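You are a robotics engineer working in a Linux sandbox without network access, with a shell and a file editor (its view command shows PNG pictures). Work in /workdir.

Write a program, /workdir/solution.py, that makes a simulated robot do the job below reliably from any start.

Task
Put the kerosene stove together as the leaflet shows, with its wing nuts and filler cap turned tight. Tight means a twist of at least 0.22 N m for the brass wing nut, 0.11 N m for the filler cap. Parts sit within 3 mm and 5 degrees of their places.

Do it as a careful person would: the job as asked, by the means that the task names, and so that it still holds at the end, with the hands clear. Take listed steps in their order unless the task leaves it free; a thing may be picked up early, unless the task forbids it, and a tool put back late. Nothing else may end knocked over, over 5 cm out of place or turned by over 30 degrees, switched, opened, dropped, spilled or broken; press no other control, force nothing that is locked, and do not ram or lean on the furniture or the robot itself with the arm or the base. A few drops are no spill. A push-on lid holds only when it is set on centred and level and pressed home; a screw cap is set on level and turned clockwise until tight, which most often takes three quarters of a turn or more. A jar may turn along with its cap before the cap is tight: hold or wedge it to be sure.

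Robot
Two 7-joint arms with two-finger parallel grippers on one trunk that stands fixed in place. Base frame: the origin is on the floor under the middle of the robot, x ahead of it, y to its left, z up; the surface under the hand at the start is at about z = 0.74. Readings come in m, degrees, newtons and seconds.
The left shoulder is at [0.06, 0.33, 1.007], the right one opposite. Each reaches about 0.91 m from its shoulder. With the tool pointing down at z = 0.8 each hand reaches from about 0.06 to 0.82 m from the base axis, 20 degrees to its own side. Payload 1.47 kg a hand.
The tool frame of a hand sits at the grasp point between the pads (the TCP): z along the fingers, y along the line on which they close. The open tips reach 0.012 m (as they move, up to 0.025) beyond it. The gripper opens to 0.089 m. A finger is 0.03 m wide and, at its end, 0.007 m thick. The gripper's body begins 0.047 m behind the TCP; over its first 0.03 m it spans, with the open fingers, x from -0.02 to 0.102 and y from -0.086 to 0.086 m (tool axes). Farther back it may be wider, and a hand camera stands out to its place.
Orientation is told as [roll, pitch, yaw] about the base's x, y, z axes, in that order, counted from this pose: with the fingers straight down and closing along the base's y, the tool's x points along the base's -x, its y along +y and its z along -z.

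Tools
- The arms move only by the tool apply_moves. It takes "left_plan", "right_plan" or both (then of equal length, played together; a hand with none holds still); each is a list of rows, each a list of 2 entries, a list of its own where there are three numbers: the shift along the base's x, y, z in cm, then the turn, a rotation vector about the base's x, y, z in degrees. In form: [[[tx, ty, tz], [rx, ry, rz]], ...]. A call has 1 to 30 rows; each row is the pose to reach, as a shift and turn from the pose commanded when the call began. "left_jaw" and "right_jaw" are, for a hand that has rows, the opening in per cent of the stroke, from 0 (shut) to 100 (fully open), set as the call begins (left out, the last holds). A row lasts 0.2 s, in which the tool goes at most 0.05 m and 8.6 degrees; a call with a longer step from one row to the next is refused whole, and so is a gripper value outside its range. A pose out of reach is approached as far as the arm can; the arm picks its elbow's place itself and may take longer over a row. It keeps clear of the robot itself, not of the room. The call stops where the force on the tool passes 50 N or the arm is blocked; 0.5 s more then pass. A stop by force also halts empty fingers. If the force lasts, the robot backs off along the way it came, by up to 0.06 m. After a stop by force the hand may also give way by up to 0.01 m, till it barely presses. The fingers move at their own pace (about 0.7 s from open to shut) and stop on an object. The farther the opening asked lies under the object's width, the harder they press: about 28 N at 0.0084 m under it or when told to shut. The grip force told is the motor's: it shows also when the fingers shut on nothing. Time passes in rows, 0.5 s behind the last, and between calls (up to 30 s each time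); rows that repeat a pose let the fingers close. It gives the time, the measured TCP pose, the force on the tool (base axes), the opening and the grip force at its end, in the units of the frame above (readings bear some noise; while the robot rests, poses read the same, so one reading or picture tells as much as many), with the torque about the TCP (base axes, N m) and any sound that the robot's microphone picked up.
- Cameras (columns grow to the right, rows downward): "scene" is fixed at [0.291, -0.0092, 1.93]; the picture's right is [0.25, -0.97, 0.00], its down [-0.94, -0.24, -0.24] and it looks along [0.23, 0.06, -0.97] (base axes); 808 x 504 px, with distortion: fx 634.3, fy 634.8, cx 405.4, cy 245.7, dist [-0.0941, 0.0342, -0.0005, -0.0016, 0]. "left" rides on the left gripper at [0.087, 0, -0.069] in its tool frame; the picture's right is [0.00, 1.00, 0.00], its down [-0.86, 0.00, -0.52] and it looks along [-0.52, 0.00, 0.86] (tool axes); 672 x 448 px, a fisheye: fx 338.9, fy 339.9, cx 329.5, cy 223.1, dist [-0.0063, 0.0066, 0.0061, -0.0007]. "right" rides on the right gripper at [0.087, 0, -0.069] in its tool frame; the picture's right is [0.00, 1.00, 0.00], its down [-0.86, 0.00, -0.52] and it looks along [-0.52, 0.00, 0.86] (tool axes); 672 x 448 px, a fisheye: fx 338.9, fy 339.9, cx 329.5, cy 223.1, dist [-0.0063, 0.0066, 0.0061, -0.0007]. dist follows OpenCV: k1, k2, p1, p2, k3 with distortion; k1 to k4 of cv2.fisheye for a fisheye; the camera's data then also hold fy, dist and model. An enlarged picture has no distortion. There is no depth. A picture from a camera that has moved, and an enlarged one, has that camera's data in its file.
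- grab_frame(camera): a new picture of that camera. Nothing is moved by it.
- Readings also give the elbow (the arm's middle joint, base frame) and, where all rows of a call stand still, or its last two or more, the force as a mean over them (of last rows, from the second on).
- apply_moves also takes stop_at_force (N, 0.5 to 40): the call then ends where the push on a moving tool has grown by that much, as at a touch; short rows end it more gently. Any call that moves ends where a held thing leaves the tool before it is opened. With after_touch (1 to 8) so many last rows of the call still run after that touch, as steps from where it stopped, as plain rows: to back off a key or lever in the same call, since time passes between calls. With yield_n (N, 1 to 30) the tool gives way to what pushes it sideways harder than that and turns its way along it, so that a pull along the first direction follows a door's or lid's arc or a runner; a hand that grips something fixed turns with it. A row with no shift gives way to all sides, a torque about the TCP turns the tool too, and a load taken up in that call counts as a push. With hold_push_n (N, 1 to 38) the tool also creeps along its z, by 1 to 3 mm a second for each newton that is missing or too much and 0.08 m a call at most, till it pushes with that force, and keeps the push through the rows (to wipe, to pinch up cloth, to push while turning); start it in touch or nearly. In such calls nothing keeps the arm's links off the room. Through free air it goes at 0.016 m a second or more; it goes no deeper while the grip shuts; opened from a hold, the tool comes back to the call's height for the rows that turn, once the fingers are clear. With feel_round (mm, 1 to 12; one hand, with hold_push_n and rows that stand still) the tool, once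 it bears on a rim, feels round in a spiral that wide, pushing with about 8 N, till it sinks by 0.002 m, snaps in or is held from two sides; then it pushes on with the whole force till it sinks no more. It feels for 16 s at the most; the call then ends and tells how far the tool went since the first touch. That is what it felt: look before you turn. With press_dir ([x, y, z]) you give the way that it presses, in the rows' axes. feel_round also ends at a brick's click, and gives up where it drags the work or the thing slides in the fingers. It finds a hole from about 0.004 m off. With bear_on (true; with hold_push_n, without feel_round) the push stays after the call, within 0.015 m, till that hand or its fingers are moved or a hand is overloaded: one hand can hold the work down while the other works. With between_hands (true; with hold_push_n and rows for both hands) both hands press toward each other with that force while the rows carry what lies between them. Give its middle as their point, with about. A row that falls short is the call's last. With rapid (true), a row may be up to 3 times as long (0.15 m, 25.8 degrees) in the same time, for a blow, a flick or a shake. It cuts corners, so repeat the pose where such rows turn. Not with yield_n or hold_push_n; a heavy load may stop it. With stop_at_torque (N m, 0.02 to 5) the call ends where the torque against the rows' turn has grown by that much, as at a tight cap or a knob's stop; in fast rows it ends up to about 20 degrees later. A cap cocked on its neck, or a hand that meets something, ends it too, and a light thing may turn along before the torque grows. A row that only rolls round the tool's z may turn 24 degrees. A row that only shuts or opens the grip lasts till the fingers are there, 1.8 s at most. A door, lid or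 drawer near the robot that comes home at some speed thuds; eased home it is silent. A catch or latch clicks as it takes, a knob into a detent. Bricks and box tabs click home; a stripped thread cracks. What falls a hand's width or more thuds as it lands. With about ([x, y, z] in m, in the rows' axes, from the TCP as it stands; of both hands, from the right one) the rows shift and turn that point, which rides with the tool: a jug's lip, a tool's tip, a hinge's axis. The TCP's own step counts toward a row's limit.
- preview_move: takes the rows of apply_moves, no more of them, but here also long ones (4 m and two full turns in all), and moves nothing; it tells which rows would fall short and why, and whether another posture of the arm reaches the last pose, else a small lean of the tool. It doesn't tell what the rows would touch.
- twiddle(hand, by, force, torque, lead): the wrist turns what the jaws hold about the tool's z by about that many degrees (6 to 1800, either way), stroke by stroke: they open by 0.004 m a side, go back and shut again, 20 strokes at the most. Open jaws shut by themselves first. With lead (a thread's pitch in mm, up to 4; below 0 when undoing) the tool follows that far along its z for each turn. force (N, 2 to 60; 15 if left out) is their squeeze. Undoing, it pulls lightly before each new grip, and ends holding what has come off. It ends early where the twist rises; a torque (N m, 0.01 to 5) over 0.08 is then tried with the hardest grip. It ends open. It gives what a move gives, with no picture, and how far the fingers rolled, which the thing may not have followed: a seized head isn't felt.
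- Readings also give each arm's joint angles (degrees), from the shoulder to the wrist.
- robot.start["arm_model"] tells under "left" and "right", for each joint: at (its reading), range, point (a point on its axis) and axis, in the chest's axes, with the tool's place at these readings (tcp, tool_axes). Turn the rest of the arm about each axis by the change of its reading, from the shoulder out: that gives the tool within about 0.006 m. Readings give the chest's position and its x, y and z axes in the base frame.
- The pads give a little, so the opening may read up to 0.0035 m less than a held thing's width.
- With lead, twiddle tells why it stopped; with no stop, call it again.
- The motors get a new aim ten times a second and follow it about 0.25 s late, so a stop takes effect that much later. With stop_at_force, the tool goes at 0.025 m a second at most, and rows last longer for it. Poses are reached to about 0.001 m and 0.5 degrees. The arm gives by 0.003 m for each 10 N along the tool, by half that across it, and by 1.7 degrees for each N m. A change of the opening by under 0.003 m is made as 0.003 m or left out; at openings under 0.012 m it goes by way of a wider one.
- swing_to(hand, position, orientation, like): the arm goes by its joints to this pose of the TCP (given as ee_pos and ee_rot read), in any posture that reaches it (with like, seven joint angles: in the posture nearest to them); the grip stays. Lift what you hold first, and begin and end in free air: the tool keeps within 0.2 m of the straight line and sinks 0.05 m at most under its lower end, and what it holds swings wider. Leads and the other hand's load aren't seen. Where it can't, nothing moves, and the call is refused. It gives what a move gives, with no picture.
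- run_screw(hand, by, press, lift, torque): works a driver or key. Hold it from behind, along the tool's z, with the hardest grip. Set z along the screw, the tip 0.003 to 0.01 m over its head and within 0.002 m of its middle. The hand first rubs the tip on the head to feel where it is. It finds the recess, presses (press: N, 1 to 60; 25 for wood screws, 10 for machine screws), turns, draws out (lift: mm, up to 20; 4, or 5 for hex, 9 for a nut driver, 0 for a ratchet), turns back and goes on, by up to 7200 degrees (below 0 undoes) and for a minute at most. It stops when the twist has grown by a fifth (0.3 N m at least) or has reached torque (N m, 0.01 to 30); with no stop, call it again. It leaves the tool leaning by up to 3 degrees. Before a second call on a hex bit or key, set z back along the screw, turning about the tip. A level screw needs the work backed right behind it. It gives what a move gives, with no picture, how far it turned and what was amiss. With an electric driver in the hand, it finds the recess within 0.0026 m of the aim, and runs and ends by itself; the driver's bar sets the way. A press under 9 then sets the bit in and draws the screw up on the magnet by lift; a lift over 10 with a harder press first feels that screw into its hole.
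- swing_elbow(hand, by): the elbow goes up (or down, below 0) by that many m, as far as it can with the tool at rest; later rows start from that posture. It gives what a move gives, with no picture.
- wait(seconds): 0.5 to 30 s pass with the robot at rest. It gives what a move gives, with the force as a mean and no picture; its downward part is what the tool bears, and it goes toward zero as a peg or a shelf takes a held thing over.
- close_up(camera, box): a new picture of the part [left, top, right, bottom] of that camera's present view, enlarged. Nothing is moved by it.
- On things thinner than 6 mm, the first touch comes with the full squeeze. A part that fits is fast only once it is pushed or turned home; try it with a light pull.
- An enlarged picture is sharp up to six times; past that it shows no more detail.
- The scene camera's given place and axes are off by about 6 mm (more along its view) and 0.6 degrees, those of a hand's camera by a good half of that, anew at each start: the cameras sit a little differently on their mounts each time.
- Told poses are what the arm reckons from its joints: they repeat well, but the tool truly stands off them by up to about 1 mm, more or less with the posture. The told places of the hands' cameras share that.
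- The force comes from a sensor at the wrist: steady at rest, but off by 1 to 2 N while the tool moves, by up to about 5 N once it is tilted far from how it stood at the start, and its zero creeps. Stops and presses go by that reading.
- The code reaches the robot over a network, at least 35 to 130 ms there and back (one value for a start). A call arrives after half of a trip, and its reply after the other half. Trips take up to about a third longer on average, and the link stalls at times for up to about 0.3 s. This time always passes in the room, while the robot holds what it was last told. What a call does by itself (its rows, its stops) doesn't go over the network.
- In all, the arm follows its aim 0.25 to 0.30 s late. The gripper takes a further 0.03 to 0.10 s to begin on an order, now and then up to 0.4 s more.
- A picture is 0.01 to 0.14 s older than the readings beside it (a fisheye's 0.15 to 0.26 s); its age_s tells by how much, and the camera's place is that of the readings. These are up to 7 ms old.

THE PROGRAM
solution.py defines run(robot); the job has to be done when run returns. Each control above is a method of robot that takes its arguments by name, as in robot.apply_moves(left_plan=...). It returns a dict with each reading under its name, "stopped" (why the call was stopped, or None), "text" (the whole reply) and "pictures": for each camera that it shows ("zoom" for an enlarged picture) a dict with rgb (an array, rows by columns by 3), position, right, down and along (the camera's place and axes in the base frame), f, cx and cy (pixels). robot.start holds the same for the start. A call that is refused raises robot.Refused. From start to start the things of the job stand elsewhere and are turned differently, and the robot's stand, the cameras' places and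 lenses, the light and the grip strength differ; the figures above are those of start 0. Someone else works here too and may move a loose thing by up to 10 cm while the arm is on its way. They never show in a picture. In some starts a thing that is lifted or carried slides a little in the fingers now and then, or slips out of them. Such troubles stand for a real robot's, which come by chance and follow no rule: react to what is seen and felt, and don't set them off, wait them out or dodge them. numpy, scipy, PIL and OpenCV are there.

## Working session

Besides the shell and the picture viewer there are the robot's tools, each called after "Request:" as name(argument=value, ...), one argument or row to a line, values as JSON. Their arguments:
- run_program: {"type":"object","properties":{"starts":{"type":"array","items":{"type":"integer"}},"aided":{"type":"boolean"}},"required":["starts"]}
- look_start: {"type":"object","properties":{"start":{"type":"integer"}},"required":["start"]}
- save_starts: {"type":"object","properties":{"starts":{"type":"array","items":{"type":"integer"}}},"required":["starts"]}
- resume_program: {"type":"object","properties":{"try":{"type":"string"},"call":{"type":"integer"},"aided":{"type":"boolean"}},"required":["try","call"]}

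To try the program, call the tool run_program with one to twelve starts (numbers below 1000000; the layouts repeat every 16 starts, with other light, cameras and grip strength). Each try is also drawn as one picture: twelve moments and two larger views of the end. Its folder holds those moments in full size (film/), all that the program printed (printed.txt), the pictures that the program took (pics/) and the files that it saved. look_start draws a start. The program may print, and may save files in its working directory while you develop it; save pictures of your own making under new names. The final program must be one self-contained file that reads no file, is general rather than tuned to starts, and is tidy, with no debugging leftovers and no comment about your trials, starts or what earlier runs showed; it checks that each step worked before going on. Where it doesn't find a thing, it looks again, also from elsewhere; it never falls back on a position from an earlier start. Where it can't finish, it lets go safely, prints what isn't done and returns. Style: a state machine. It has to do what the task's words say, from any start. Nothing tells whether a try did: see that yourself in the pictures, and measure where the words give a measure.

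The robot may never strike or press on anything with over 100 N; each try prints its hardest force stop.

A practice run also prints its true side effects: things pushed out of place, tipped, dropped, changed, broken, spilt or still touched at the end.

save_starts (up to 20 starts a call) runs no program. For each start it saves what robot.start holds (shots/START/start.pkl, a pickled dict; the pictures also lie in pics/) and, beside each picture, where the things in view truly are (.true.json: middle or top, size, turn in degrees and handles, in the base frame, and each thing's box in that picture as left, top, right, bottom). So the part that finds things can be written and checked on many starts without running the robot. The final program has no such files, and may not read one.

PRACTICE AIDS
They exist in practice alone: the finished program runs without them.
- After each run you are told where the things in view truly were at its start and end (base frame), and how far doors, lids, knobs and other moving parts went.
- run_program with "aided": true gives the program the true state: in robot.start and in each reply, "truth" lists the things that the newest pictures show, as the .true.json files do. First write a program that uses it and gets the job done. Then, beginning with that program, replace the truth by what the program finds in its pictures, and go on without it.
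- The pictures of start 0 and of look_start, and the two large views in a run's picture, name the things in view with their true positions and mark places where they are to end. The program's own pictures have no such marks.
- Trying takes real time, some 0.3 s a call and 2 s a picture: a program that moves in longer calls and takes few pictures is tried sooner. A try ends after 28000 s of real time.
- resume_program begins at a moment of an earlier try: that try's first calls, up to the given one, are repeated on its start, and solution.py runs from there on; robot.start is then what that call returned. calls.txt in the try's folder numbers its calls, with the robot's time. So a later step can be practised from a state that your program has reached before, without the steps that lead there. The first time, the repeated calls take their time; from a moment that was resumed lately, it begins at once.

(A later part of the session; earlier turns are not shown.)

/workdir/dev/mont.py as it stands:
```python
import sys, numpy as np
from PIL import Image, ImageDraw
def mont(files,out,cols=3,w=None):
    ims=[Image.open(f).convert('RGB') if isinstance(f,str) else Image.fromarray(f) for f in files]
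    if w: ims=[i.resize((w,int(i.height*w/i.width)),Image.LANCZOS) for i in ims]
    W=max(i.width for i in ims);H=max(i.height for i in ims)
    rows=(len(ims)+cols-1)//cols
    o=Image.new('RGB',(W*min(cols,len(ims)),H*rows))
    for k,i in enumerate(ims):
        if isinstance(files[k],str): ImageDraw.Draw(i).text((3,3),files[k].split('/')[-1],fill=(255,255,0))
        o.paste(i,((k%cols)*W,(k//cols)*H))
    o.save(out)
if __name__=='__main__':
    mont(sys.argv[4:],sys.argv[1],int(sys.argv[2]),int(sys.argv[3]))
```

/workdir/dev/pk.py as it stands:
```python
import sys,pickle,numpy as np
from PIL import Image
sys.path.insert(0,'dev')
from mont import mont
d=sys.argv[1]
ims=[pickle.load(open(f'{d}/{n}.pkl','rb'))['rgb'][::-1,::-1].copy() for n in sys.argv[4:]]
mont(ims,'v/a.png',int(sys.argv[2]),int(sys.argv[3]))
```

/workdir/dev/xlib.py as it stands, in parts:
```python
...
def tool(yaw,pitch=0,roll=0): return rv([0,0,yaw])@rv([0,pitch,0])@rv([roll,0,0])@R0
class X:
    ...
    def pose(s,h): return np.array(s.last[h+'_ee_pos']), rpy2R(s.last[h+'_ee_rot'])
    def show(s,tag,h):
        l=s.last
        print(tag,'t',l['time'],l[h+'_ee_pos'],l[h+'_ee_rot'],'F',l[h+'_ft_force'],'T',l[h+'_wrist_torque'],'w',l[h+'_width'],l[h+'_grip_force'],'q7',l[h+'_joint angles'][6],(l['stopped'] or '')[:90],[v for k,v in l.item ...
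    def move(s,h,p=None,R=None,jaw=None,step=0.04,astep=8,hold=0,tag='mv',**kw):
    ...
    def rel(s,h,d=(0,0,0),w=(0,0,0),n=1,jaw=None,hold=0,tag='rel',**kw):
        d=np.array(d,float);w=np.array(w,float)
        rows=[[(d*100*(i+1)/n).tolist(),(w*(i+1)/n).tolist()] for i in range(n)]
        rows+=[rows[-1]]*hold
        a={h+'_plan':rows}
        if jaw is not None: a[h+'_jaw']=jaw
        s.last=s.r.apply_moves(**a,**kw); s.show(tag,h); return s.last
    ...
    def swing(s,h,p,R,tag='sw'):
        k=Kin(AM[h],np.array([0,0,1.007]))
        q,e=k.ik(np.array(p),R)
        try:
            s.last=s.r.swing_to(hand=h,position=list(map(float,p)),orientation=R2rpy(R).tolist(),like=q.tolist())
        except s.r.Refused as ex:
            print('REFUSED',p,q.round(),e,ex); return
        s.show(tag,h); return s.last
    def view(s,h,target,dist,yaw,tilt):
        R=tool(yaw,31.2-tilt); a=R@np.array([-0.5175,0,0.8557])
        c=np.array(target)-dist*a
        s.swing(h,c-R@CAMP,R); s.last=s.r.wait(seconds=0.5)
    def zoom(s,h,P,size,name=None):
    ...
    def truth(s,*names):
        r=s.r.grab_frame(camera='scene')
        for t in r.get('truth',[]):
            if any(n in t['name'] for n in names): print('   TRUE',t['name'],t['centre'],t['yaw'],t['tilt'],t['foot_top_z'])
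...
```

Request:
resume_program(
  try="runs/006_start0",
  call=33,
  aided=true,
)

```text
start 0: the program ran to its end; ended at 89 s after 34 calls; force stops 0; side effects: stove cap is still touched; picture: runs/007_start0/film.png
truly, at the start (base frame, m): stove tank middle [0.564, 0.18, 0.845], turned -74.0 degrees; stove wick middle [0.374, 0.5, 0.778], turned -93.0 degrees; stove wick middle [0.372, 0.468, 0.778], turned -93.0 degrees; stove wick middle [0.371, 0.436, 0.778], turned -93.0 degrees; stove wick middle [0.369, 0.404, 0.778], turned -93.0 degrees; stove wick middle [0.368, 0.372, 0.778], turned -93.0 degrees; stove wick middle [0.366, 0.34, 0.778], turned -93.0 degrees; fuel dipstick middle [0.347, 0.596, 0.746], turned -128.0 degrees; narrow flame sleeve middle [0.434, -0.197, 0.774], turned -118.0 degrees; flame spreader middle [0.531, -0.257, 0.754], turned 176.0 degrees; wide flame sleeve middle [0.505, -0.381, 0.779], turned 106.0 degrees; stove chimney middle [0.384, -0.048, 0.782], turned -88.0 degrees; stove top plate middle [0.565, 0.492, 0.746], turned 102.0 degrees; pan ring middle [0.605, -0.1, 0.76], turned -84.0 degrees; brass wing nut middle [0.392, 0.222, 0.749], turned -74.0 degrees; brass wing nut middle [0.366, 0.089, 0.749], turned -141.0 degrees
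truly, at the end (base frame, m): stove tank middle [0.564, 0.18, 0.845], turned -74.0 degrees; stove wick middle [0.374, 0.5, 0.778], turned -93.0 degrees; stove wick middle [0.372, 0.468, 0.778], turned -93.0 degrees; stove wick middle [0.371, 0.436, 0.778], turned -93.0 degrees; stove wick middle [0.369, 0.404, 0.778], turned -93.0 degrees; stove wick middle [0.368, 0.372, 0.778], turned -93.0 degrees; stove wick middle [0.555, 0.213, 0.83], turned -104.0 degrees; fuel dipstick middle [0.347, 0.596, 0.746], turned -128.0 degrees; narrow flame sleeve middle [0.434, -0.197, 0.774], turned -118.0 degrees; flame spreader middle [0.531, -0.257, 0.754], turned 176.0 degrees; wide flame sleeve middle [0.505, -0.381, 0.779], turned 106.0 degrees; stove chimney middle [0.384, -0.048, 0.782], turned -88.0 degrees; stove top plate middle [0.565, 0.492, 0.746], turned 102.0 degrees; pan ring middle [0.605, -0.1, 0.76], turned -84.0 degrees; brass wing nut middle [0.392, 0.222, 0.749], turned -74.0 degrees; brass wing nut middle [0.366, 0.089, 0.749], turned -141.0 degrees
.8335] [0.1, -0.2, 161.0] F [-2.5, 1.2, 3.8] T [0.0, 0.03, 0.02] w 0.0307 27.8 q7 4.4  
rel t 62.5 [0.4751, 0.1547, 0.8335] [0.1, -0.2, 161.0] F [-0.1, 0.2, -0.1] T [-0.02, -0.01, 0.0] w 0.0368 0.0 q7 4.5  
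rel t 63.9 [0.4751, 0.1547, 0.8311] [0.0, -0.2, -129.2] F [0.2, 0.2, -0.1] T [-0.03, 0.02, 0.0] w 0.0368 0.0 q7 73.2  
rel t 65.4 [0.4749, 0.155, 0.8311] [-0.1, -0.2, -129.3] F [-1.1, 1.2, 0.2] T [-0.01, 0.03, 0.01] w 0.0307 28.0 q7 73.1  
turn t 68.0 [0.475, 0.1545, 0.8307] [-0.1, -0.2, 160.7] F [-2.4, 1.4, 4.3] T [0.02, 0.05, 0.03] w 0.0307 27.9 q7 4.5  
rel t 69.9 [0.4749, 0.1546, 0.8307] [-0.1, -0.2, 160.7] F [-0.1, 0.1, 0.0] T [-0.01, -0.02, 0.0] w 0.0368 0.1 q7 4.5  
rel t 71.3 [0.4754, 0.1546, 0.8293] [0.0, -0.2, -129.2] F [0.1, 0.1, -0.3] T [-0.01, 0.01, 0.0] w 0.0368 0.0 q7 73.3  
rel t 72.8 [0.4752, 0.155, 0.8289] [-0.1, -0.2, -129.3] F [-1.1, 1.1, 0.0] T [0.01, 0.02, -0.01] w 0.0304 27.7 q7 73.2  
turn t 75.4 [0.4754, 0.1545, 0.8285] [0.0, -0.1, 160.7] F [-2.6, 1.5, 4.2] T [-0.01, 0.06, 0.02] w 0.0304 28.0 q7 4.6  
rel t 77.2 [0.4753, 0.1545, 0.8285] [0.0, -0.1, 160.7] F [-0.1, 0.2, 0.1] T [-0.02, -0.02, -0.01] w 0.0378 0.1 q7 4.6  
rel t 78.8 [0.4753, 0.1548, 0.8261] [0.0, -0.1, -129.3] F [-0.2, 0.1, -0.2] T [-0.02, -0.02, 0.01] w 0.0378 0.0 q7 73.4  
rel t 80.2 [0.4749, 0.155, 0.8261] [-0.2, -0.1, -129.1] F [-1.7, 1.0, 0.3] T [0.04, 0.01, 0.02] w 0.0304 28.0 q7 73.7  
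turn t 82.9 [0.475, 0.1545, 0.8257] [-0.2, -0.1, 160.6] F [-1.5, 1.0, 2.1] T [-0.01, 0.03, 0.01] w 0.0304 27.6 q7 5.0  
rel t 84.3 [0.4751, 0.1546, 0.8247] [-0.2, -0.1, 160.6] F [-0.1, 0.2, -0.1] T [-0.03, -0.02, -0.01] w 0.0378 0.1 q7 5.0  
rel t 85.8 [0.4749, 0.1552, 0.8244] [0.2, 0.0, -129.0] F [0.0, 0.1, 0.0] T [-0.01, -0.01, 0.0] w 0.0378 0.1 q7 73.8  
rel t 87.2 [0.4749, 0.1555, 0.8248] [0.1, 0.0, -129.0] F [-0.8, 0.7, 1.5] T [0.03, -0.02, 0.01] w 0.0307 28.0 q7 73.9  
turn t 88.9 [0.475, 0.1552, 0.8248] [0.0, 0.0, -155.8] F [-0.1, 0.7, 0.5] T [-0.02, -0.01, -0.03] w 0.0307 27.4 q7 47.6 stopped in row 5 (left hand): the torque grew by the amount asked; the commanded pose is n 
ght_grip_force: 0.0
right_joint angles: [-27.3, -42.0, 0.4, 138.8, 0.5, 83.2, -57.3]
right_elbow: [-0.079, -0.258, 1.2601]
left joints allow a turn about the tool's z of: [230.0, -130.0]
chest position: [0.0001, 0.0001, 1.007]
chest axes: [[1.0, 0.0, 0.0], [0.0, 1.0, 0.0], [0.0, 0.0, 1.0]]
stopped in row 5 (left hand): the torque grew by the amount asked; the commanded pose is now the measured one
```

```bash
cd /workdir; grep -E "^(/|sw|mv|rel|turn|   TRUE)" runs/007_start0/printed.txt | cut -c1-170 | head -14; python3 dev/pk.py runs/007_start0 2 480 c_over c_end; cat runs/007_start0/calls.txt | sed -n '1,3p;$p'
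```

```text
/workdir/runs/007_start0 True
sw t 43.6 [0.4749, 0.1548, 1.0599] [-0.3, 0.0, -129.4] F [-0.1, 0.4, -0.7] T [-0.06, -0.02, 0.0] w 0.0304 27.9 q7 73.8  
mv t 45.7 [0.4741, 0.1547, 0.8601] [-0.1, 0.1, -129.4] F [-0.2, 0.2, -0.3] T [-0.02, -0.02, -0.01] w 0.0304 27.9 q7 73.4  
mv t 46.9 [0.4749, 0.1548, 0.8548] [-0.1, 0.0, -129.4] F [0.0, 0.1, -0.2] T [-0.01, 0.0, 0.0] w 0.0304 28.3 q7 73.3  
rel t 50.4 [0.4742, 0.1544, 0.8423] [-0.2, -0.1, -129.4] F [-2.3, -0.9, -0.7] T [-0.07, 0.04, 0.0] w 0.0304 27.6 q7 73.2 stopped in row 13 (left hand): the force on the t
turn t 53.1 [0.4738, 0.1549, 0.8352] [0.1, -0.4, 161.0] F [-4.7, -0.1, 2.5] T [0.03, 0.01, 0.02] w 0.0304 28.2 q7 4.3  
rel t 54.9 [0.4738, 0.1549, 0.8352] [0.1, -0.4, 161.1] F [0.0, 0.1, -0.2] T [0.0, -0.01, 0.0] w 0.0378 0.0 q7 4.2  
rel t 56.5 [0.4754, 0.1552, 0.8339] [0.1, -0.2, -129.2] F [0.0, -0.1, -0.1] T [0.02, -0.02, 0.0] w 0.0378 0.2 q7 73.0  
rel t 58.0 [0.475, 0.1552, 0.8339] [0.0, -0.3, -129.1] F [-1.3, 1.0, 0.3] T [-0.02, 0.02, 0.02] w 0.0307 27.8 q7 73.0  
turn t 60.7 [0.4751, 0.1547, 0.8335] [0.1, -0.2, 161.0] F [-2.5, 1.2, 3.8] T [0.0, 0.03, 0.02] w 0.0307 27.8 q7 4.4  
rel t 62.5 [0.4751, 0.1547, 0.8335] [0.1, -0.2, 161.0] F [-0.1, 0.2, -0.1] T [-0.02, -0.01, 0.0] w 0.0368 0.0 q7 4.5  
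rel t 63.9 [0.4751, 0.1547, 0.8311] [0.0, -0.2, -129.2] F [0.2, 0.2, -0.1] T [-0.03, 0.02, 0.0] w 0.0368 0.0 q7 73.2  
rel t 65.4 [0.4749, 0.155, 0.8311] [-0.1, -0.2, -129.3] F [-1.1, 1.2, 0.2] T [-0.01, 0.03, 0.01] w 0.0307 28.0 q7 73.1  
turn t 68.0 [0.475, 0.1545, 0.8307] [-0.1, -0.2, 160.7] F [-2.4, 1.4, 4.3] T [0.02, 0.05, 0.03] w 0.0307 27.9 q7 4.5  
1 2.3 s swing_to
2 4.6 s swing_to
3 6.1 s apply_moves
67 89.1 s close_up
```

View /workdir/v/a.png

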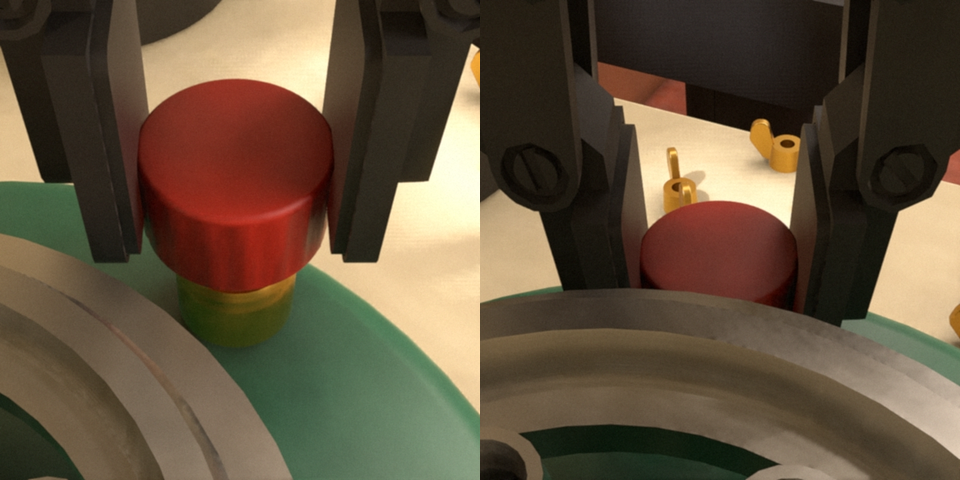

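```bash
cd /workdir; cat > dev/e6.py <<'EOF'
def run(robot):
    x=X(robot); h='left'; up=np.array([0,0,1.])
    x.rel(h,jaw=42,hold=1); x.move(h,x.pose(h)[0]+0.006*up,tool(-130)); x.rel(h,jaw=0,hold=2)
    for k in range(12):
        x.rel(h,w=(0,0,-4),n=1,hold=2,tag='turn')
    x.rel(h,jaw=42,hold=1); x.rel(h,(0,0,0.18),n=5)
    x.truth('tank','cap')
    # tank by its boss
    x.swing(h,[0.5642,0.18,1.02],tool(75.7-180-120)); x.rel(h,jaw=60)
    x.move(h,[0.5642,0.18,0.8425+0.024],hold=1); x.rel(h,jaw=0,hold=3)
    x.rel(h,(0,0,0.01),n=5,hold=3,tag='lift'); x.truth('tank')
    x.rel(h,(0.01,-0.10,0),(0,0,-40),n=10,hold=3,tag='carry'); x.truth('tank')
    x.rel(h,(0,0,-0.01),n=5,hold=1); x.rel(h,jaw=60,hold=2); x.rel(h,(0,0,0.15),n=5); x.truth('tank','cap')
EOF
cat dev/xlib.py dev/kin.py dev/e6.py > solution.py
```

```text
(no output)
```

Request:
resume_program(
  try="runs/007_start0",
  call=67,
  aided=true,
)

```text
start 0: the program ran to its end; ended at 130 s after 30 calls; force stops 0; side effects: none; picture: runs/008_start0/film.png
truly, at the start (base frame, m): stove tank middle [0.564, 0.18, 0.845], turned -74.0 degrees; stove wick middle [0.374, 0.5, 0.778], turned -93.0 degrees; stove wick middle [0.372, 0.468, 0.778], turned -93.0 degrees; stove wick middle [0.371, 0.436, 0.778], turned -93.0 degrees; stove wick middle [0.369, 0.404, 0.778], turned -93.0 degrees; stove wick middle [0.368, 0.372, 0.778], turned -93.0 degrees; stove wick middle [0.366, 0.34, 0.778], turned -93.0 degrees; fuel dipstick middle [0.347, 0.596, 0.746], turned -128.0 degrees; narrow flame sleeve middle [0.434, -0.197, 0.774], turned -118.0 degrees; flame spreader middle [0.531, -0.257, 0.754], turned 176.0 degrees; wide flame sleeve middle [0.505, -0.381,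 0.779], turned 106.0 degrees; stove chimney middle [0.384, -0.048, 0.782], turned -88.0 degrees; stove top plate middle [0.565, 0.492, 0.746], turned 102.0 degrees; pan ring middle [0.605, -0.1, 0.76], turned -84.0 degrees; brass wing nut middle [0.392, 0.222, 0.749], turned -74.0 degrees; brass wing nut middle [0.366, 0.089, 0.749], turned -141.0 degrees
truly, at the end (base frame, m): stove tank middle [0.572, 0.15, 0.845], turned -88.0 degrees; stove wick middle [0.374, 0.5, 0.778], turned -93.0 degrees; stove wick middle [0.372, 0.468, 0.778], turned -93.0 degrees; stove wick middle [0.371, 0.436, 0.778], turned -93.0 degrees; stove wick middle [0.369, 0.404, 0.778], turned -93.0 degrees; stove wick middle [0.368, 0.372, 0.778], turned -93.0 degrees; stove wick middle [0.57, 0.184, 0.83], turned -120.0 degrees; narrow flame sleeve middle [0.434, -0.197, 0.774], turned -118.0 degrees; flame spreader middle [0.531, -0.257, 0.754], turned 176.0 degrees; wide flame sleeve middle [0.505, -0.381, 0.779], turned 106.0 degrees; stove chimney middle [0.384, -0.048, 0.782], turned -88.0 degrees; stove top plate middle [0.565, 0.492, 0.746], turned 102.0 degrees; pan ring middle [0.605, -0.1, 0.76], turned -84.0 degrees; brass wing nut middle [0.392, 0.222, 0.749], turned -74.0 degrees; brass wing nut middle [0.366, 0.089, 0.749], turned -141.0 degrees; brass wing nut middle [0.319, 0.118, 0.749], turned -74.0 degrees
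t 100.9 [0.4752, 0.1552, 0.8308] [0.0, 0.0, -153.7] F [-0.2, 0.1, 0.1] T [-0.03, -0.05, 0.0] w 0.0307 28.2 q7 49.6  
turn t 102.2 [0.4752, 0.1552, 0.8308] [0.0, 0.0, -157.8] F [0.3, -0.2, -0.3] T [0.01, 0.03, 0.02] w 0.0307 27.9 q7 45.5  
turn t 103.4 [0.4753, 0.1551, 0.8308] [0.0, 0.0, -161.9] F [0.3, 0.0, -0.2] T [-0.02, 0.03, 0.0] w 0.0307 28.0 q7 41.4  
turn t 104.7 [0.4753, 0.155, 0.8307] [0.0, 0.0, -165.9] F [0.0, 0.0, -0.1] T [0.0, 0.0, 0.01] w 0.0307 27.8 q7 37.6  
turn t 105.9 [0.4753, 0.155, 0.8307] [0.0, 0.0, -170.0] F [0.2, 0.1, -0.2] T [-0.03, 0.01, 0.01] w 0.0307 27.9 q7 33.5  
turn t 107.2 [0.4753, 0.1549, 0.8307] [0.0, 0.0, -173.8] F [-0.1, -0.2, -0.1] T [0.02, -0.01, 0.01] w 0.0307 28.1 q7 29.7  
turn t 108.5 [0.4753, 0.1549, 0.8307] [0.0, 0.0, -177.7] F [0.0, 0.0, -0.2] T [-0.03, 0.0, 0.01] w 0.0307 27.6 q7 25.9  
rel t 109.7 [0.4753, 0.1549, 0.8307] [0.0, 0.0, -177.7] F [0.0, 0.3, -0.2] T [-0.04, 0.01, 0.0] w 0.0368 0.0 q7 25.9  
rel t 111.4 [0.4748, 0.1552, 1.0108] [0.0, 0.0, -177.7] F [0.2, 0.2, -0.5] T [-0.02, 0.03, 0.0] w 0.0368 0.2 q7 24.7  
   TRUE stove tank [0.564, 0.18, 0.845] -74.0 0 [0.74, 0.951]
sw t 113.4 [0.5641, 0.1804, 1.0203] [0.0, 0.1, 135.7] F [-0.6, 0.2, 0.0] T [-0.02, -0.06, -0.01] w 0.0368 0.1 q7 -27.4  
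rel t 114.5 [0.5645, 0.1804, 1.0202] [0.0, 0.0, 135.6] F [-0.2, 0.1, -0.2] T [-0.02, -0.03, 0.0] w 0.0528 0.0 q7 -27.5  
mv t 116.1 [0.5636, 0.1795, 0.8663] [0.0, 0.0, 135.6] F [-0.1, 0.4, 0.2] T [-0.05, -0.03, -0.01] w 0.0528 0.0 q7 -26.9  
rel t 118.0 [0.5645, 0.18, 0.8666] [0.3, 0.2, 135.8] F [2.6, 0.7, 0.2] T [-0.11, 0.02, 0.0] w 0.0442 27.9 q7 -27.2  
lift t 119.5 [0.5637, 0.1796, 0.876] [0.2, 0.1, 135.4] F [-0.1, 0.3, -0.1] T [-0.03, -0.01, 0.0] w 0.0112 3.0 q7 -27.4 stopped in row 6 (left hand): the held thing left the tool; the commanded pose is now the  
   TRUE stove tank [0.563, 0.181, 0.845] -74.0 0 [0.74, 0.951]
carry t 122.8 [0.5777, 0.0853, 0.8794] [0.9, 1.0, 95.2] F [3.8, 8.9, 5.1] T [-0.66, 0.41, -0.28] w 0.0 21.6 q7 -57.0  
   TRUE stove tank [0.571, 0.158, 0.86] -81.0 9 [0.733, 0.988]
rel t 124.8 [0.5794, 0.0827, 0.8782] [1.1, 1.6, 95.2] F [3.4, 8.0, 16.6] T [-0.84, 0.85, -0.2] w 0.0 21.6 q7 -57.3  
rel t 127.8 [0.5863, 0.0953, 0.8788] [1.9, 2.4, 94.6] F [4.5, 7.5, -0.3] T [-0.32, 0.19, -0.33] w 0.0528 0.0 q7 -60.2  
rel t 129.5 [0.5725, 0.0795, 1.0156] [0.2, 0.1, 95.6] F [0.0, 0.1, -0.4] T [-0.02, -0.01, -0.01] w 0.0538 0.2 q7 -55.8  
   TRUE stove tank [0.572, 0.15, 0.845] -88.0 0 [0.74, 0.951]
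```

```bash
cd /workdir; cat $(ls -d runs/* | tail -1)/printed.txt | cut -c1-170 | head -24
```

```text
rel t 90.4 [0.4753, 0.1551, 0.8247] [0.0, 0.0, -155.8] F [0.0, 0.2, -0.2] T [-0.01, 0.0, -0.01] w 0.0378 0.1 q7 47.6  
mv t 91.9 [0.475, 0.1553, 0.8309] [0.0, 0.0, -130.0] F [0.0, 0.0, -0.1] T [0.0, 0.0, -0.01] w 0.0378 0.1 q7 73.0  
rel t 93.3 [0.475, 0.1554, 0.8309] [0.0, 0.0, -130.0] F [-0.6, 0.7, 0.0] T [-0.01, 0.0, 0.02] w 0.0307 27.9 q7 73.0  
turn t 94.6 [0.4751, 0.1554, 0.8309] [0.0, 0.0, -133.8] F [-0.1, 0.2, -0.2] T [-0.02, -0.02, 0.01] w 0.0307 28.0 q7 69.2  
turn t 95.9 [0.4751, 0.1554, 0.8309] [0.0, 0.0, -137.9] F [0.0, -0.1, -0.2] T [0.02, -0.02, 0.01] w 0.0307 27.2 q7 65.1  
turn t 97.1 [0.4751, 0.1553, 0.8309] [0.0, 0.0, -142.0] F [-0.1, -0.1, -0.2] T [0.02, -0.02, 0.01] w 0.0307 27.9 q7 61.1  
turn t 98.4 [0.4752, 0.1553, 0.8308] [0.0, 0.0, -146.0] F [0.0, -0.1, -0.1] T [0.0, -0.02, 0.0] w 0.0307 27.3 q7 57.2  
turn t 99.6 [0.4752, 0.1553, 0.8308] [0.0, 0.0, -150.0] F [0.1, -0.1, 0.0] T [-0.01, 0.0, 0.0] w 0.0307 27.8 q7 53.2  
turn t 100.9 [0.4752, 0.1552, 0.8308] [0.0, 0.0, -153.7] F [-0.2, 0.1, 0.1] T [-0.03, -0.05, 0.0] w 0.0307 28.2 q7 49.6  
turn t 102.2 [0.4752, 0.1552, 0.8308] [0.0, 0.0, -157.8] F [0.3, -0.2, -0.3] T [0.01, 0.03, 0.02] w 0.0307 27.9 q7 45.5  
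turn t 103.4 [0.4753, 0.1551, 0.8308] [0.0, 0.0, -161.9] F [0.3, 0.0, -0.2] T [-0.02, 0.03, 0.0] w 0.0307 28.0 q7 41.4  
turn t 104.7 [0.4753, 0.155, 0.8307] [0.0, 0.0, -165.9] F [0.0, 0.0, -0.1] T [0.0, 0.0, 0.01] w 0.0307 27.8 q7 37.6  
turn t 105.9 [0.4753, 0.155, 0.8307] [0.0, 0.0, -170.0] F [0.2, 0.1, -0.2] T [-0.03, 0.01, 0.01] w 0.0307 27.9 q7 33.5  
turn t 107.2 [0.4753, 0.1549, 0.8307] [0.0, 0.0, -173.8] F [-0.1, -0.2, -0.1] T [0.02, -0.01, 0.01] w 0.0307 28.1 q7 29.7  
turn t 108.5 [0.4753, 0.1549, 0.8307] [0.0, 0.0, -177.7] F [0.0, 0.0, -0.2] T [-0.03, 0.0, 0.01] w 0.0307 27.6 q7 25.9  
rel t 109.7 [0.4753, 0.1549, 0.8307] [0.0, 0.0, -177.7] F [0.0, 0.3, -0.2] T [-0.04, 0.01, 0.0] w 0.0368 0.0 q7 25.9  
rel t 111.4 [0.4748, 0.1552, 1.0108] [0.0, 0.0, -177.7] F [0.2, 0.2, -0.5] T [-0.02, 0.03, 0.0] w 0.0368 0.2 q7 24.7  
   TRUE stove tank [0.564, 0.18, 0.845] -74.0 0 [0.74, 0.951]
sw t 113.4 [0.5641, 0.1804, 1.0203] [0.0, 0.1, 135.7] F [-0.6, 0.2, 0.0] T [-0.02, -0.06, -0.01] w 0.0368 0.1 q7 -27.4  
rel t 114.5 [0.5645, 0.1804, 1.0202] [0.0, 0.0, 135.6] F [-0.2, 0.1, -0.2] T [-0.02, -0.03, 0.0] w 0.0528 0.0 q7 -27.5  
mv t 116.1 [0.5636, 0.1795, 0.8663] [0.0, 0.0, 135.6] F [-0.1, 0.4, 0.2] T [-0.05, -0.03, -0.01] w 0.0528 0.0 q7 -26.9  
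rel t 118.0 [0.5645, 0.18, 0.8666] [0.3, 0.2, 135.8] F [2.6, 0.7, 0.2] T [-0.11, 0.02, 0.0] w 0.0442 27.9 q7 -27.2  
lift t 119.5 [0.5637, 0.1796, 0.876] [0.2, 0.1, 135.4] F [-0.1, 0.3, -0.1] T [-0.03, -0.01, 0.0] w 0.0112 3.0 q7 -27.4 stopped in row 6 (left hand): the held thing left t
   TRUE stove tank [0.563, 0.181, 0.845] -74.0 0 [0.74, 0.951]
```

```bash
cd /workdir; sed -n '66,72p' runs/008_start0/calls.txt; cat > dev/e6.py <<'EOF'
def run(robot):
    x=X(robot); h='left'; up=np.array([0,0,1.])
    P=x.pose(h)[0]+0.006*up
    x.rel(h,jaw=42,hold=1)
    for k in range(14):
        x.move(h,P,tool(-130),tag='#'); x.rel(h,jaw=0,hold=2,tag='#')
        x.rel(h,w=(0,0,-70),n=14,hold=2,stop_at_torque=0.15,tag='turn')
        if x.last['stopped']:
            for j in range(8): x.rel(h,w=(0,0,-3),hold=2,tag='ramp')
            break
        x.rel(h,jaw=42,hold=1,tag='#')
    x.rel(h,jaw=42,hold=1); x.rel(h,(0,0,0.18),n=5)
    x.truth('tank','cap')
    x.swing(h,[0.5642,0.18,1.02],tool(75.7-180-120)); x.rel(h,jaw=60)
    x.move(h,[0.5642,0.18,0.8425+0.024],hold=1); x.rel(h,jaw=0,hold=3)
    for k in range(4):
        x.rel(h,(0.0,-0.022,0),(0,0,-10),n=4,hold=0,tag='drag'); x.truth('tank')
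        if x.last['stopped']: break
    x.rel(h,jaw=60,hold=2); x.rel(h,(0,0,0.15),n=5); x.truth('tank','cap')
EOF
sed -i "s/^        l=s.last$/        l=s.last\n        if tag=='#': return/" dev/xlib.py
cat dev/xlib.py dev/kin.py dev/e6.py > solution.py
```

```text
66 89.0 s grab_frame
67 89.1 s close_up
68 90.4 s apply_moves
69 91.9 s apply_moves
70 93.3 s apply_moves
71 94.6 s apply_moves
72 95.9 s apply_moves
```

Request:
resume_program(
  try="runs/007_start0",
  call=67,
  aided=true,
)

```text
start 0: the program ran to its end; ended at 165 s after 44 calls; force stops 0; side effects: none; picture: runs/009_start0/film.png
truly, at the start (base frame, m): stove tank middle [0.564, 0.18, 0.845], turned -74.0 degrees; stove wick middle [0.374, 0.5, 0.778], turned -93.0 degrees; stove wick middle [0.372, 0.468, 0.778], turned -93.0 degrees; stove wick middle [0.371, 0.436, 0.778], turned -93.0 degrees; stove wick middle [0.369, 0.404, 0.778], turned -93.0 degrees; stove wick middle [0.368, 0.372, 0.778], turned -93.0 degrees; stove wick middle [0.366, 0.34, 0.778], turned -93.0 degrees; fuel dipstick middle [0.347, 0.596, 0.746], turned -128.0 degrees; narrow flame sleeve middle [0.434, -0.197, 0.774], turned -118.0 degrees; flame spreader middle [0.531, -0.257, 0.754], turned 176.0 degrees; wide flame sleeve middle [0.505, -0.381, 0.779], turned 106.0 degrees; stove chimney middle [0.384, -0.048, 0.782], turned -88.0 degrees; stove top plate middle [0.565, 0.492, 0.746], turned 102.0 degrees; pan ring middle [0.605, -0.1, 0.76], turned -84.0 degrees; brass wing nut middle [0.392, 0.222, 0.749], turned -74.0 degrees; brass wing nut middle [0.366, 0.089, 0.749], turned -141.0 degrees
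truly, at the end (base frame, m): stove tank middle [0.565, 0.178, 0.845], turned -75.0 degrees; stove wick middle [0.371, 0.436, 0.778], turned -93.0 degrees; stove wick middle [0.369, 0.404, 0.778], turned -93.0 degrees; stove wick middle [0.556, 0.211, 0.83], turned -105.0 degrees; fuel dipstick middle [0.347, 0.596, 0.746], turned -128.0 degrees; narrow flame sleeve middle [0.434, -0.197, 0.774], turned -118.0 degrees; flame spreader middle [0.531, -0.257, 0.754], turned 176.0 degrees; wide flame sleeve middle [0.505, -0.381, 0.779], turned 106.0 degrees; stove chimney middle [0.384, -0.048, 0.782], turned -88.0 degrees; stove top plate middle [0.565, 0.492, 0.746], turned 102.0 degrees; pan ring middle [0.605, -0.1, 0.76], turned -84.0 degrees; brass wing nut middle [0.392, 0.222, 0.749], turned -74.0 degrees; brass wing nut middle [0.366, 0.089, 0.749], turned -141.0 degrees; brass wing nut middle [0.319, 0.118, 0.749], turned -74.0 degrees; filler cap middle [0.475, 0.153, 0.811], turned 44.0 degrees; wick block middle [0.369, 0.41, 0.755], turned -93.0 degrees
 commanded pose is n 
ramp t 141.4 [0.4751, 0.1553, 0.8306] [0.2, -0.1, -147.6] F [-0.5, 0.1, 0.0] T [-0.01, -0.07, 0.17] w 0.0307 27.4 q7 55.7  
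ramp t 142.7 [0.4752, 0.1553, 0.8306] [0.2, -0.1, -150.8] F [-0.2, -0.1, -0.3] T [-0.02, -0.03, 0.19] w 0.0307 27.5 q7 52.5  
ramp t 143.9 [0.4752, 0.1553, 0.8306] [0.2, -0.1, -153.8] F [0.0, -0.2, -0.1] T [0.0, 0.0, 0.18] w 0.0307 27.5 q7 49.6  
ramp t 145.2 [0.4753, 0.1552, 0.8306] [0.2, -0.1, -156.6] F [0.1, 0.0, -0.1] T [-0.02, -0.01, 0.23] w 0.0307 27.8 q7 46.8  
ramp t 146.4 [0.4754, 0.1552, 0.8306] [0.2, -0.1, -159.5] F [0.1, -0.1, -0.2] T [-0.07, -0.01, 0.35] w 0.0304 27.6 q7 43.9  
ramp t 147.7 [0.4757, 0.1553, 0.8308] [0.2, -0.1, -162.1] F [0.4, -0.2, -0.2] T [-0.05, 0.01, 0.45] w 0.0304 27.8 q7 41.2  
ramp t 149.0 [0.4759, 0.1553, 0.8308] [0.2, -0.1, -164.9] F [0.8, -0.7, 0.1] T [0.04, 0.01, 0.58] w 0.0304 28.5 q7 38.5  
ramp t 150.2 [0.4752, 0.1551, 0.8308] [0.2, -0.1, -168.2] F [0.3, -0.1, 0.1] T [-0.02, -0.03, 0.51] w 0.0307 27.7 q7 35.3  
rel t 151.5 [0.4752, 0.1551, 0.8308] [0.2, -0.1, -169.2] F [-0.2, 0.1, -0.1] T [-0.01, -0.03, -0.01] w 0.0368 0.0 q7 34.2  
rel t 153.2 [0.475, 0.1557, 1.0111] [0.3, -0.1, -169.2] F [-0.1, 0.1, -0.1] T [-0.02, -0.01, -0.01] w 0.0368 0.0 q7 32.9  
   TRUE stove tank [0.564, 0.18, 0.845] -74.0 0 [0.74, 0.951]
   TRUE filler cap [0.475, 0.155, 0.811] 45.0 0 [0.802, 0.819]
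sw t 155.3 [0.564, 0.1801, 1.02] [0.1, 0.0, 135.6] F [0.0, -0.1, -0.2] T [0.03, -0.01, 0.0] w 0.0368 0.0 q7 -27.4  
rel t 156.4 [0.5639, 0.18, 1.0199] [0.1, 0.0, 135.6] F [0.0, -0.2, -0.3] T [0.04, -0.02, 0.0] w 0.0528 0.0 q7 -27.3  
mv t 158.0 [0.564, 0.1801, 0.8661] [0.1, -0.1, 135.6] F [-0.3, 0.0, -0.1] T [0.02, -0.04, 0.0] w 0.0528 0.1 q7 -27.8  
rel t 159.7 [0.5641, 0.1801, 0.8666] [0.4, 0.0, 135.8] F [-0.1, 0.2, 0.5] T [-0.14, 0.11, 0.07] w 0.0442 27.8 q7 -27.9  
drag t 161.8 [0.5639, 0.1544, 0.8741] [-0.4, -0.2, 125.4] F [-0.2, 0.4, 0.4] T [0.01, 0.01, 0.0] w 0.0 22.8 q7 -34.2 stopped in row 4 (left hand): the held thing left the tool; the commanded pose is now the  
   TRUE stove tank [0.565, 0.178, 0.845] -75.0 0 [0.74, 0.951]
rel t 163.5 [0.564, 0.1543, 0.874] [-0.5, -0.1, 125.4] F [-0.2, 0.2, -0.1] T [-0.02, -0.04, 0.0] w 0.0531 0.0 q7 -34.2  
rel t 165.2 [0.5629, 0.1547, 1.0237] [-0.4, -0.1, 125.4] F [-0.2, 0.1, -0.4] T [0.0, -0.02, -0.01] w 0.0531 0.0 q7 -34.7  
   TRUE stove tank [0.565, 0.178, 0.845] -75.0 0 [0.74, 0.951]
   TRUE filler cap [0.475, 0.153, 0.811] 44.0 0 [0.802, 0.819]
```

```bash
cd /workdir; cat $(ls -d runs/* | tail -1)/printed.txt | cut -c1-170 | head -14
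```

```text
rel t 90.4 [0.4751, 0.155, 0.8249] [0.0, 0.0, -155.8] F [0.0, 0.1, -0.1] T [-0.01, -0.01, -0.01] w 0.0378 0.2 q7 47.6  
turn t 97.2 [0.4753, 0.1546, 0.8305] [0.0, 0.0, 160.2] F [0.2, -0.2, -0.4] T [-0.01, 0.03, 0.0] w 0.0307 28.4 q7 4.3  
turn t 106.2 [0.4751, 0.1547, 0.831] [0.1, 0.0, 159.7] F [0.8, -2.2, -0.6] T [-0.03, 0.01, 0.03] w 0.0307 27.7 q7 3.7  
turn t 115.3 [0.4749, 0.1548, 0.831] [0.1, -0.1, 160.0] F [-2.4, 0.0, 0.8] T [-0.07, 0.02, 0.01] w 0.0307 28.1 q7 4.0  
turn t 124.3 [0.475, 0.1546, 0.8309] [-0.2, 0.0, 160.1] F [-0.2, 0.2, -0.3] T [-0.05, -0.02, -0.01] w 0.0307 27.8 q7 4.7  
turn t 133.4 [0.475, 0.1546, 0.8307] [-0.1, 0.2, 160.1] F [0.4, -1.9, -0.2] T [-0.07, -0.03, 0.04] w 0.0307 27.2 q7 4.4  
turn t 140.2 [0.4751, 0.1553, 0.8306] [0.1, 0.0, -145.3] F [-0.4, 1.2, -0.1] T [0.01, -0.05, -0.17] w 0.0307 28.0 q7 58.0 stopped in row 4 (left hand): the torque grew by
ramp t 141.4 [0.4751, 0.1553, 0.8306] [0.2, -0.1, -147.6] F [-0.5, 0.1, 0.0] T [-0.01, -0.07, 0.17] w 0.0307 27.4 q7 55.7  
ramp t 142.7 [0.4752, 0.1553, 0.8306] [0.2, -0.1, -150.8] F [-0.2, -0.1, -0.3] T [-0.02, -0.03, 0.19] w 0.0307 27.5 q7 52.5  
ramp t 143.9 [0.4752, 0.1553, 0.8306] [0.2, -0.1, -153.8] F [0.0, -0.2, -0.1] T [0.0, 0.0, 0.18] w 0.0307 27.5 q7 49.6  
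ramp t 145.2 [0.4753, 0.1552, 0.8306] [0.2, -0.1, -156.6] F [0.1, 0.0, -0.1] T [-0.02, -0.01, 0.23] w 0.0307 27.8 q7 46.8  
ramp t 146.4 [0.4754, 0.1552, 0.8306] [0.2, -0.1, -159.5] F [0.1, -0.1, -0.2] T [-0.07, -0.01, 0.35] w 0.0304 27.6 q7 43.9  
ramp t 147.7 [0.4757, 0.1553, 0.8308] [0.2, -0.1, -162.1] F [0.4, -0.2, -0.2] T [-0.05, 0.01, 0.45] w 0.0304 27.8 q7 41.2  
ramp t 149.0 [0.4759, 0.1553, 0.8308] [0.2, -0.1, -164.9] F [0.8, -0.7, 0.1] T [0.04, 0.01, 0.58] w 0.0304 28.5 q7 38.5  
```

```bash
cd /workdir; grep -n "150.2" runs/009_start0/calls.txt; cat > dev/e6.py <<'EOF'
def run(robot):
    x=X(robot); h='left'; up=np.array([0,0,1.])
    for k in range(3):
        x.rel(h,(-0.007,-0.002,0),n=2,hold=0,tag='drag'); x.truth('tank')
    for k in range(5):
        x.rel(h,(0.012,-0.018,0),(0,0,8),n=4,hold=0,tag='drag'); x.truth('tank')
        if x.last['stopped']: break
    x.rel(h,jaw=42,hold=2); x.rel(h,(0,0,0.17),n=5); x.truth('tank','cap')
EOF
cat dev/xlib.py dev/kin.py dev/e6.py > solution.py
```

```text
99:99 150.2 s apply_moves
```

Request:
resume_program(
  try="runs/009_start0",
  call=95,
  aided=true,
)

```text
start 0: the program ran to its end; ended at 160 s after 19 calls; force stops 0; side effects: none; picture: runs/010_start0/film.png
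truly, at the start (base frame, m): stove tank middle [0.564, 0.18, 0.845], turned -74.0 degrees; stove wick middle [0.374, 0.5, 0.778], turned -93.0 degrees; stove wick middle [0.372, 0.468, 0.778], turned -93.0 degrees; stove wick middle [0.371, 0.436, 0.778], turned -93.0 degrees; stove wick middle [0.369, 0.404, 0.778], turned -93.0 degrees; stove wick middle [0.368, 0.372, 0.778], turned -93.0 degrees; stove wick middle [0.366, 0.34, 0.778], turned -93.0 degrees; fuel dipstick middle [0.347, 0.596, 0.746], turned -128.0 degrees; narrow flame sleeve middle [0.434, -0.197, 0.774], turned -118.0 degrees; flame spreader middle [0.531, -0.257, 0.754], turned 176.0 degrees; wide flame sleeve middle [0.505, -0.381, 0.779], turned 106.0 degrees; stove chimney middle [0.384, -0.048, 0.782], turned -88.0 degrees; stove top plate middle [0.565, 0.492, 0.746], turned 102.0 degrees; pan ring middle [0.605, -0.1, 0.76], turned -84.0 degrees; brass wing nut middle [0.392, 0.222, 0.749], turned -74.0 degrees; brass wing nut middle [0.366, 0.089, 0.749], turned -141.0 degrees
truly, at the end (base frame, m): stove tank middle [0.574, 0.131, 0.845], turned -43.0 degrees; stove wick middle [0.374, 0.5, 0.778], turned -93.0 degrees; stove wick middle [0.372, 0.468, 0.778], turned -93.0 degrees; stove wick middle [0.371, 0.436, 0.778], turned -93.0 degrees; stove wick middle [0.369, 0.404, 0.778], turned -93.0 degrees; stove wick middle [0.549, 0.154, 0.83], turned -73.0 degrees; fuel dipstick middle [0.347, 0.596, 0.746], turned -128.0 degrees; narrow flame sleeve middle [0.434, -0.197, 0.774], turned -118.0 degrees; flame spreader middle [0.531, -0.257, 0.754], turned 176.0 degrees; wide flame sleeve middle [0.505, -0.381, 0.779], turned 106.0 degrees; stove chimney middle [0.384,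 -0.048, 0.782], turned -88.0 degrees; stove top plate middle [0.565, 0.492, 0.746], turned 102.0 degrees; pan ring middle [0.605, -0.1, 0.76], turned -84.0 degrees; brass wing nut middle [0.392, 0.222, 0.749], turned -74.0 degrees; brass wing nut middle [0.366, 0.089, 0.749], turned -141.0 degrees; brass wing nut middle [0.319, 0.118, 0.749], turned -74.0 degrees
drag t 146.2 [0.4725, 0.155, 0.8305] [0.1, 0.4, -157.0] F [9.0, 1.9, 0.1] T [0.16, 0.01, -0.06] w 0.0307 27.9 q7 47.1  
   TRUE stove tank [0.562, 0.18, 0.845] -74.0 0 [0.74, 0.951]
drag t 147.4 [0.4655, 0.1536, 0.8308] [0.2, 0.5, -156.9] F [8.5, 3.2, -0.2] T [0.12, -0.16, -0.04] w 0.0307 27.6 q7 47.7  
   TRUE stove tank [0.555, 0.178, 0.845] -75.0 0 [0.74, 0.951]
drag t 148.6 [0.4583, 0.1516, 0.8306] [0.1, 0.4, -156.8] F [8.3, 4.3, 0.0] T [0.12, -0.15, -0.01] w 0.0307 28.1 q7 48.3  
   TRUE stove tank [0.548, 0.176, 0.845] -75.0 0 [0.74, 0.951]
drag t 150.2 [0.4617, 0.1349, 0.8282] [-0.7, -0.4, -148.9] F [-7.6, 6.1, 0.8] T [0.15, 0.12, 0.11] w 0.0304 27.8 q7 58.0  
   TRUE stove tank [0.549, 0.168, 0.845] -69.0 0 [0.74, 0.951]
drag t 151.8 [0.4725, 0.1147, 0.826] [-0.8, -0.2, -141.2] F [-7.7, 2.1, -0.1] T [0.04, 0.21, 0.08] w 0.0304 27.3 q7 67.8  
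   TRUE stove tank [0.555, 0.158, 0.845] -62.0 0 [0.74, 0.951]
drag t 153.4 [0.4849, 0.096, 0.8259] [-0.7, -0.3, -133.5] F [-5.7, 1.0, 0.1] T [-0.02, 0.18, -0.1] w 0.0304 27.9 q7 76.6  
   TRUE stove tank [0.562, 0.149, 0.845] -56.0 0 [0.74, 0.951]
drag t 154.9 [0.4981, 0.0793, 0.8255] [-0.7, -0.3, -125.2] F [-5.0, 2.3, -0.3] T [0.0, 0.06, 0.01] w 0.0304 28.0 q7 85.6  
   TRUE stove tank [0.568, 0.14, 0.845] -49.0 0 [0.74, 0.951]
drag t 156.5 [0.5114, 0.0623, 0.8251] [-0.7, 0.0, -117.2] F [-3.6, 3.8, -0.3] T [0.0, 0.02, -0.03] w 0.0304 27.9 q7 94.6  
   TRUE stove tank [0.574, 0.131, 0.845] -43.0 0 [0.74, 0.951]
rel t 158.5 [0.5113, 0.0624, 0.825] [-0.7, 0.1, -117.2] F [-0.1, 0.2, -0.1] T [-0.03, -0.01, 0.01] w 0.0378 0.0 q7 94.5  
rel t 160.2 [0.5137, 0.0594, 1.0003] [0.0, 0.0, -117.2] F [0.1, 0.2, -0.4] T [-0.03, 0.01, 0.0] w 0.0378 0.0 q7 94.1  
   TRUE stove tank [0.574, 0.131, 0.845] -43.0 0 [0.74, 0.951]
```

```bash
cd /workdir; cat > dev/e7.py <<'EOF'
def run(robot):
    x=X(robot); h='left'
    x.show=lambda *a:0
    x.swing('right',[0.3,-0.55,1.1],tool(-150))
    def shots(h,name,T,size,views):
        for k,(yaw,tilt,dist) in enumerate(views):
            x.view(h,T,dist,yaw,tilt); x.zoom(h,T,size,f'{name}{k}')
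    shots(h,'plate',[0.565,0.492,0.746],0.13,[(-180,5,0.33),(-100,40,0.33),(-270,55,0.4)])
    shots(h,'dip',[0.347,0.596,0.746],0.035,[(-130,5,0.2),(-130,65,0.2)])
    x.swing(h,[0.35,0.35,1.0],tool(-90))
    shots(h,'nut',[0.392,0.222,0.749],0.025,[(-20,5,0.2),(-10,70,0.2),(-75,65,0.2)])
    x.swing(h,[0.3,0.45,1.1],tool(-90))
    h='right'
    x.swing(h,[0.5,-0.2,1.1],tool(-90))
    T=np.array([0.564,0.18,0.84])
    shots(h,'tank',T,0.08,[(-40,31,0.33),(-270,45,0.33),(-300,10,0.33)])
    x.swing(h,[0.5,-0.2,1.1],tool(-90))
    shots(h,'ring',[0.605,-0.1,0.76],0.11,[(-90,2,0.3),(-270,45,0.3),(-300,72,0.35),(-20,60,0.35)])
    shots(h,'spreader',[0.531,-0.257,0.754],0.035,[(-90,5,0.25),(-200,60,0.2),(-200,76,0.2)])
    shots(h,'narrow',[0.434,-0.197,0.774],0.045,[(-200,5,0.25),(-200,50,0.25)])
    shots(h,'wide',[0.505,-0.381,0.779],0.07,[(-200,5,0.25),(-200,50,0.25)])
    shots(h,'chim',[0.384,-0.048,0.782],0.085,[(-200,5,0.3),(-270,50,0.3)])
EOF
cat dev/xlib.py dev/kin.py dev/e7.py > solution.py
```

```text
(no output)
```

Request:
run_program(
  starts=[0],
)

```text
start 0: the program crashed; ended at 44 s after 31 calls; force stops 3, the hardest at 95 N; side effects: none; picture: runs/011_start0/film.png
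truly, at the start (base frame, m): stove tank middle [0.564, 0.18, 0.845], turned -74.0 degrees; stove wick middle [0.374, 0.5, 0.778], turned -93.0 degrees; stove wick middle [0.372, 0.468, 0.778], turned -93.0 degrees; stove wick middle [0.371, 0.436, 0.778], turned -93.0 degrees; stove wick middle [0.369, 0.404, 0.778], turned -93.0 degrees; stove wick middle [0.368, 0.372, 0.778], turned -93.0 degrees; stove wick middle [0.366, 0.34, 0.778], turned -93.0 degrees; fuel dipstick middle [0.347, 0.596, 0.746], turned -128.0 degrees; narrow flame sleeve middle [0.434, -0.197, 0.774], turned -118.0 degrees; flame spreader middle [0.531, -0.257, 0.754], turned 176.0 degrees; wide flame sleeve middle [0.505, -0.381, 0.779], turned 106.0 degrees; stove chimney middle [0.384, -0.048, 0.782], turned -88.0 degrees; stove top plate middle [0.565, 0.492, 0.746], turned 102.0 degrees; pan ring middle [0.605, -0.1, 0.76], turned -84.0 degrees; brass wing nut middle [0.392, 0.222, 0.749], turned -74.0 degrees; brass wing nut middle [0.366, 0.089, 0.749], turned -141.0 degrees
truly, at the end (base frame, m): stove tank middle [0.471, 0.184, 0.845], turned -70.0 degrees; stove wick middle [0.374, 0.5, 0.778], turned -93.0 degrees; stove wick middle [0.372, 0.468, 0.778], turned -93.0 degrees; stove wick middle [0.371, 0.436, 0.778], turned -93.0 degrees; stove wick middle [0.369, 0.404, 0.778], turned -93.0 degrees; stove wick middle [0.368, 0.372, 0.778], turned -93.0 degrees; stove wick middle [0.366, 0.34, 0.778], turned -93.0 degrees; fuel dipstick middle [0.347, 0.596, 0.746], turned -128.0 degrees; narrow flame sleeve middle [0.434, -0.197, 0.774], turned -118.0 degrees; flame spreader middle [0.531, -0.257, 0.754], turned 176.0 degrees; wide flame sleeve middle [0.505, -0.381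, 0.779], turned 106.0 degrees; stove chimney middle [0.384, -0.048, 0.782], turned -88.0 degrees; stove top plate middle [0.565, 0.492, 0.746], turned 102.0 degrees; pan ring middle [0.605, -0.1, 0.76], turned -84.0 degrees; brass wing nut middle [0.362, 0.24, 0.749], turned -94.0 degrees; brass wing nut middle [0.366, 0.089, 0.749], turned -141.0 degrees
REFUSED [0.5003956  0.23337043 1.05367213] [ 52.  44.   0.  44.   0.  92. -88.] 0.05284710703150026 it found no way there; nothing moved
Traceback (most recent call last):
  File "solution.py", line 121, in run
    shots(h,'tank',T,0.08,[(-40,31,0.33),(-270,45,0.33),(-300,10,0.33)])
    ~~~~~^^^^^^^^^^^^^^^^^^^^^^^^^^^^^^^^^^^^^^^^^^^^^^^^^^^^^^^^^^^^^^^
  File "solution.py", line 112, in shots
    x.view(h,T,dist,yaw,tilt); x.zoom(h,T,size,f'{name}{k}')
                               ~~~~~~^^^^^^^^^^^^^^^^^^^^^^^
  File "solution.py", line 68, in zoom
    z=s.r.close_up(camera=h,box=b)['pictures']['zoom']; z['state']={k:v for k,v in s.last.items() if k not in('pictures','text')}
      ~~~~~~~~~~~~^^^^^^^^^^^^^^^^
Refused: -144 is not a number from 0 to 448
```

```bash
cd /workdir; sed -i 's/\[::-1,::-1\].copy()//' dev/pk.py; python3 dev/pk.py $(ls -d runs/* | tail -1) 3 0 ring0 ring2 ring3 spreader2 nut1 dip0
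```

```text
Traceback (most recent call last):
  File "/workdir/dev/pk.py", line 6, in <module>
    ims=[pickle.load(open(f'{d}/{n}.pkl','rb'))['rgb'] for n in sys.argv[4:]]
                     ~~~~^^^^^^^^^^^^^^^^^^^^^
FileNotFoundError: [Errno 2] No such file or directory: 'runs/011_start0/ring0.pkl'
```

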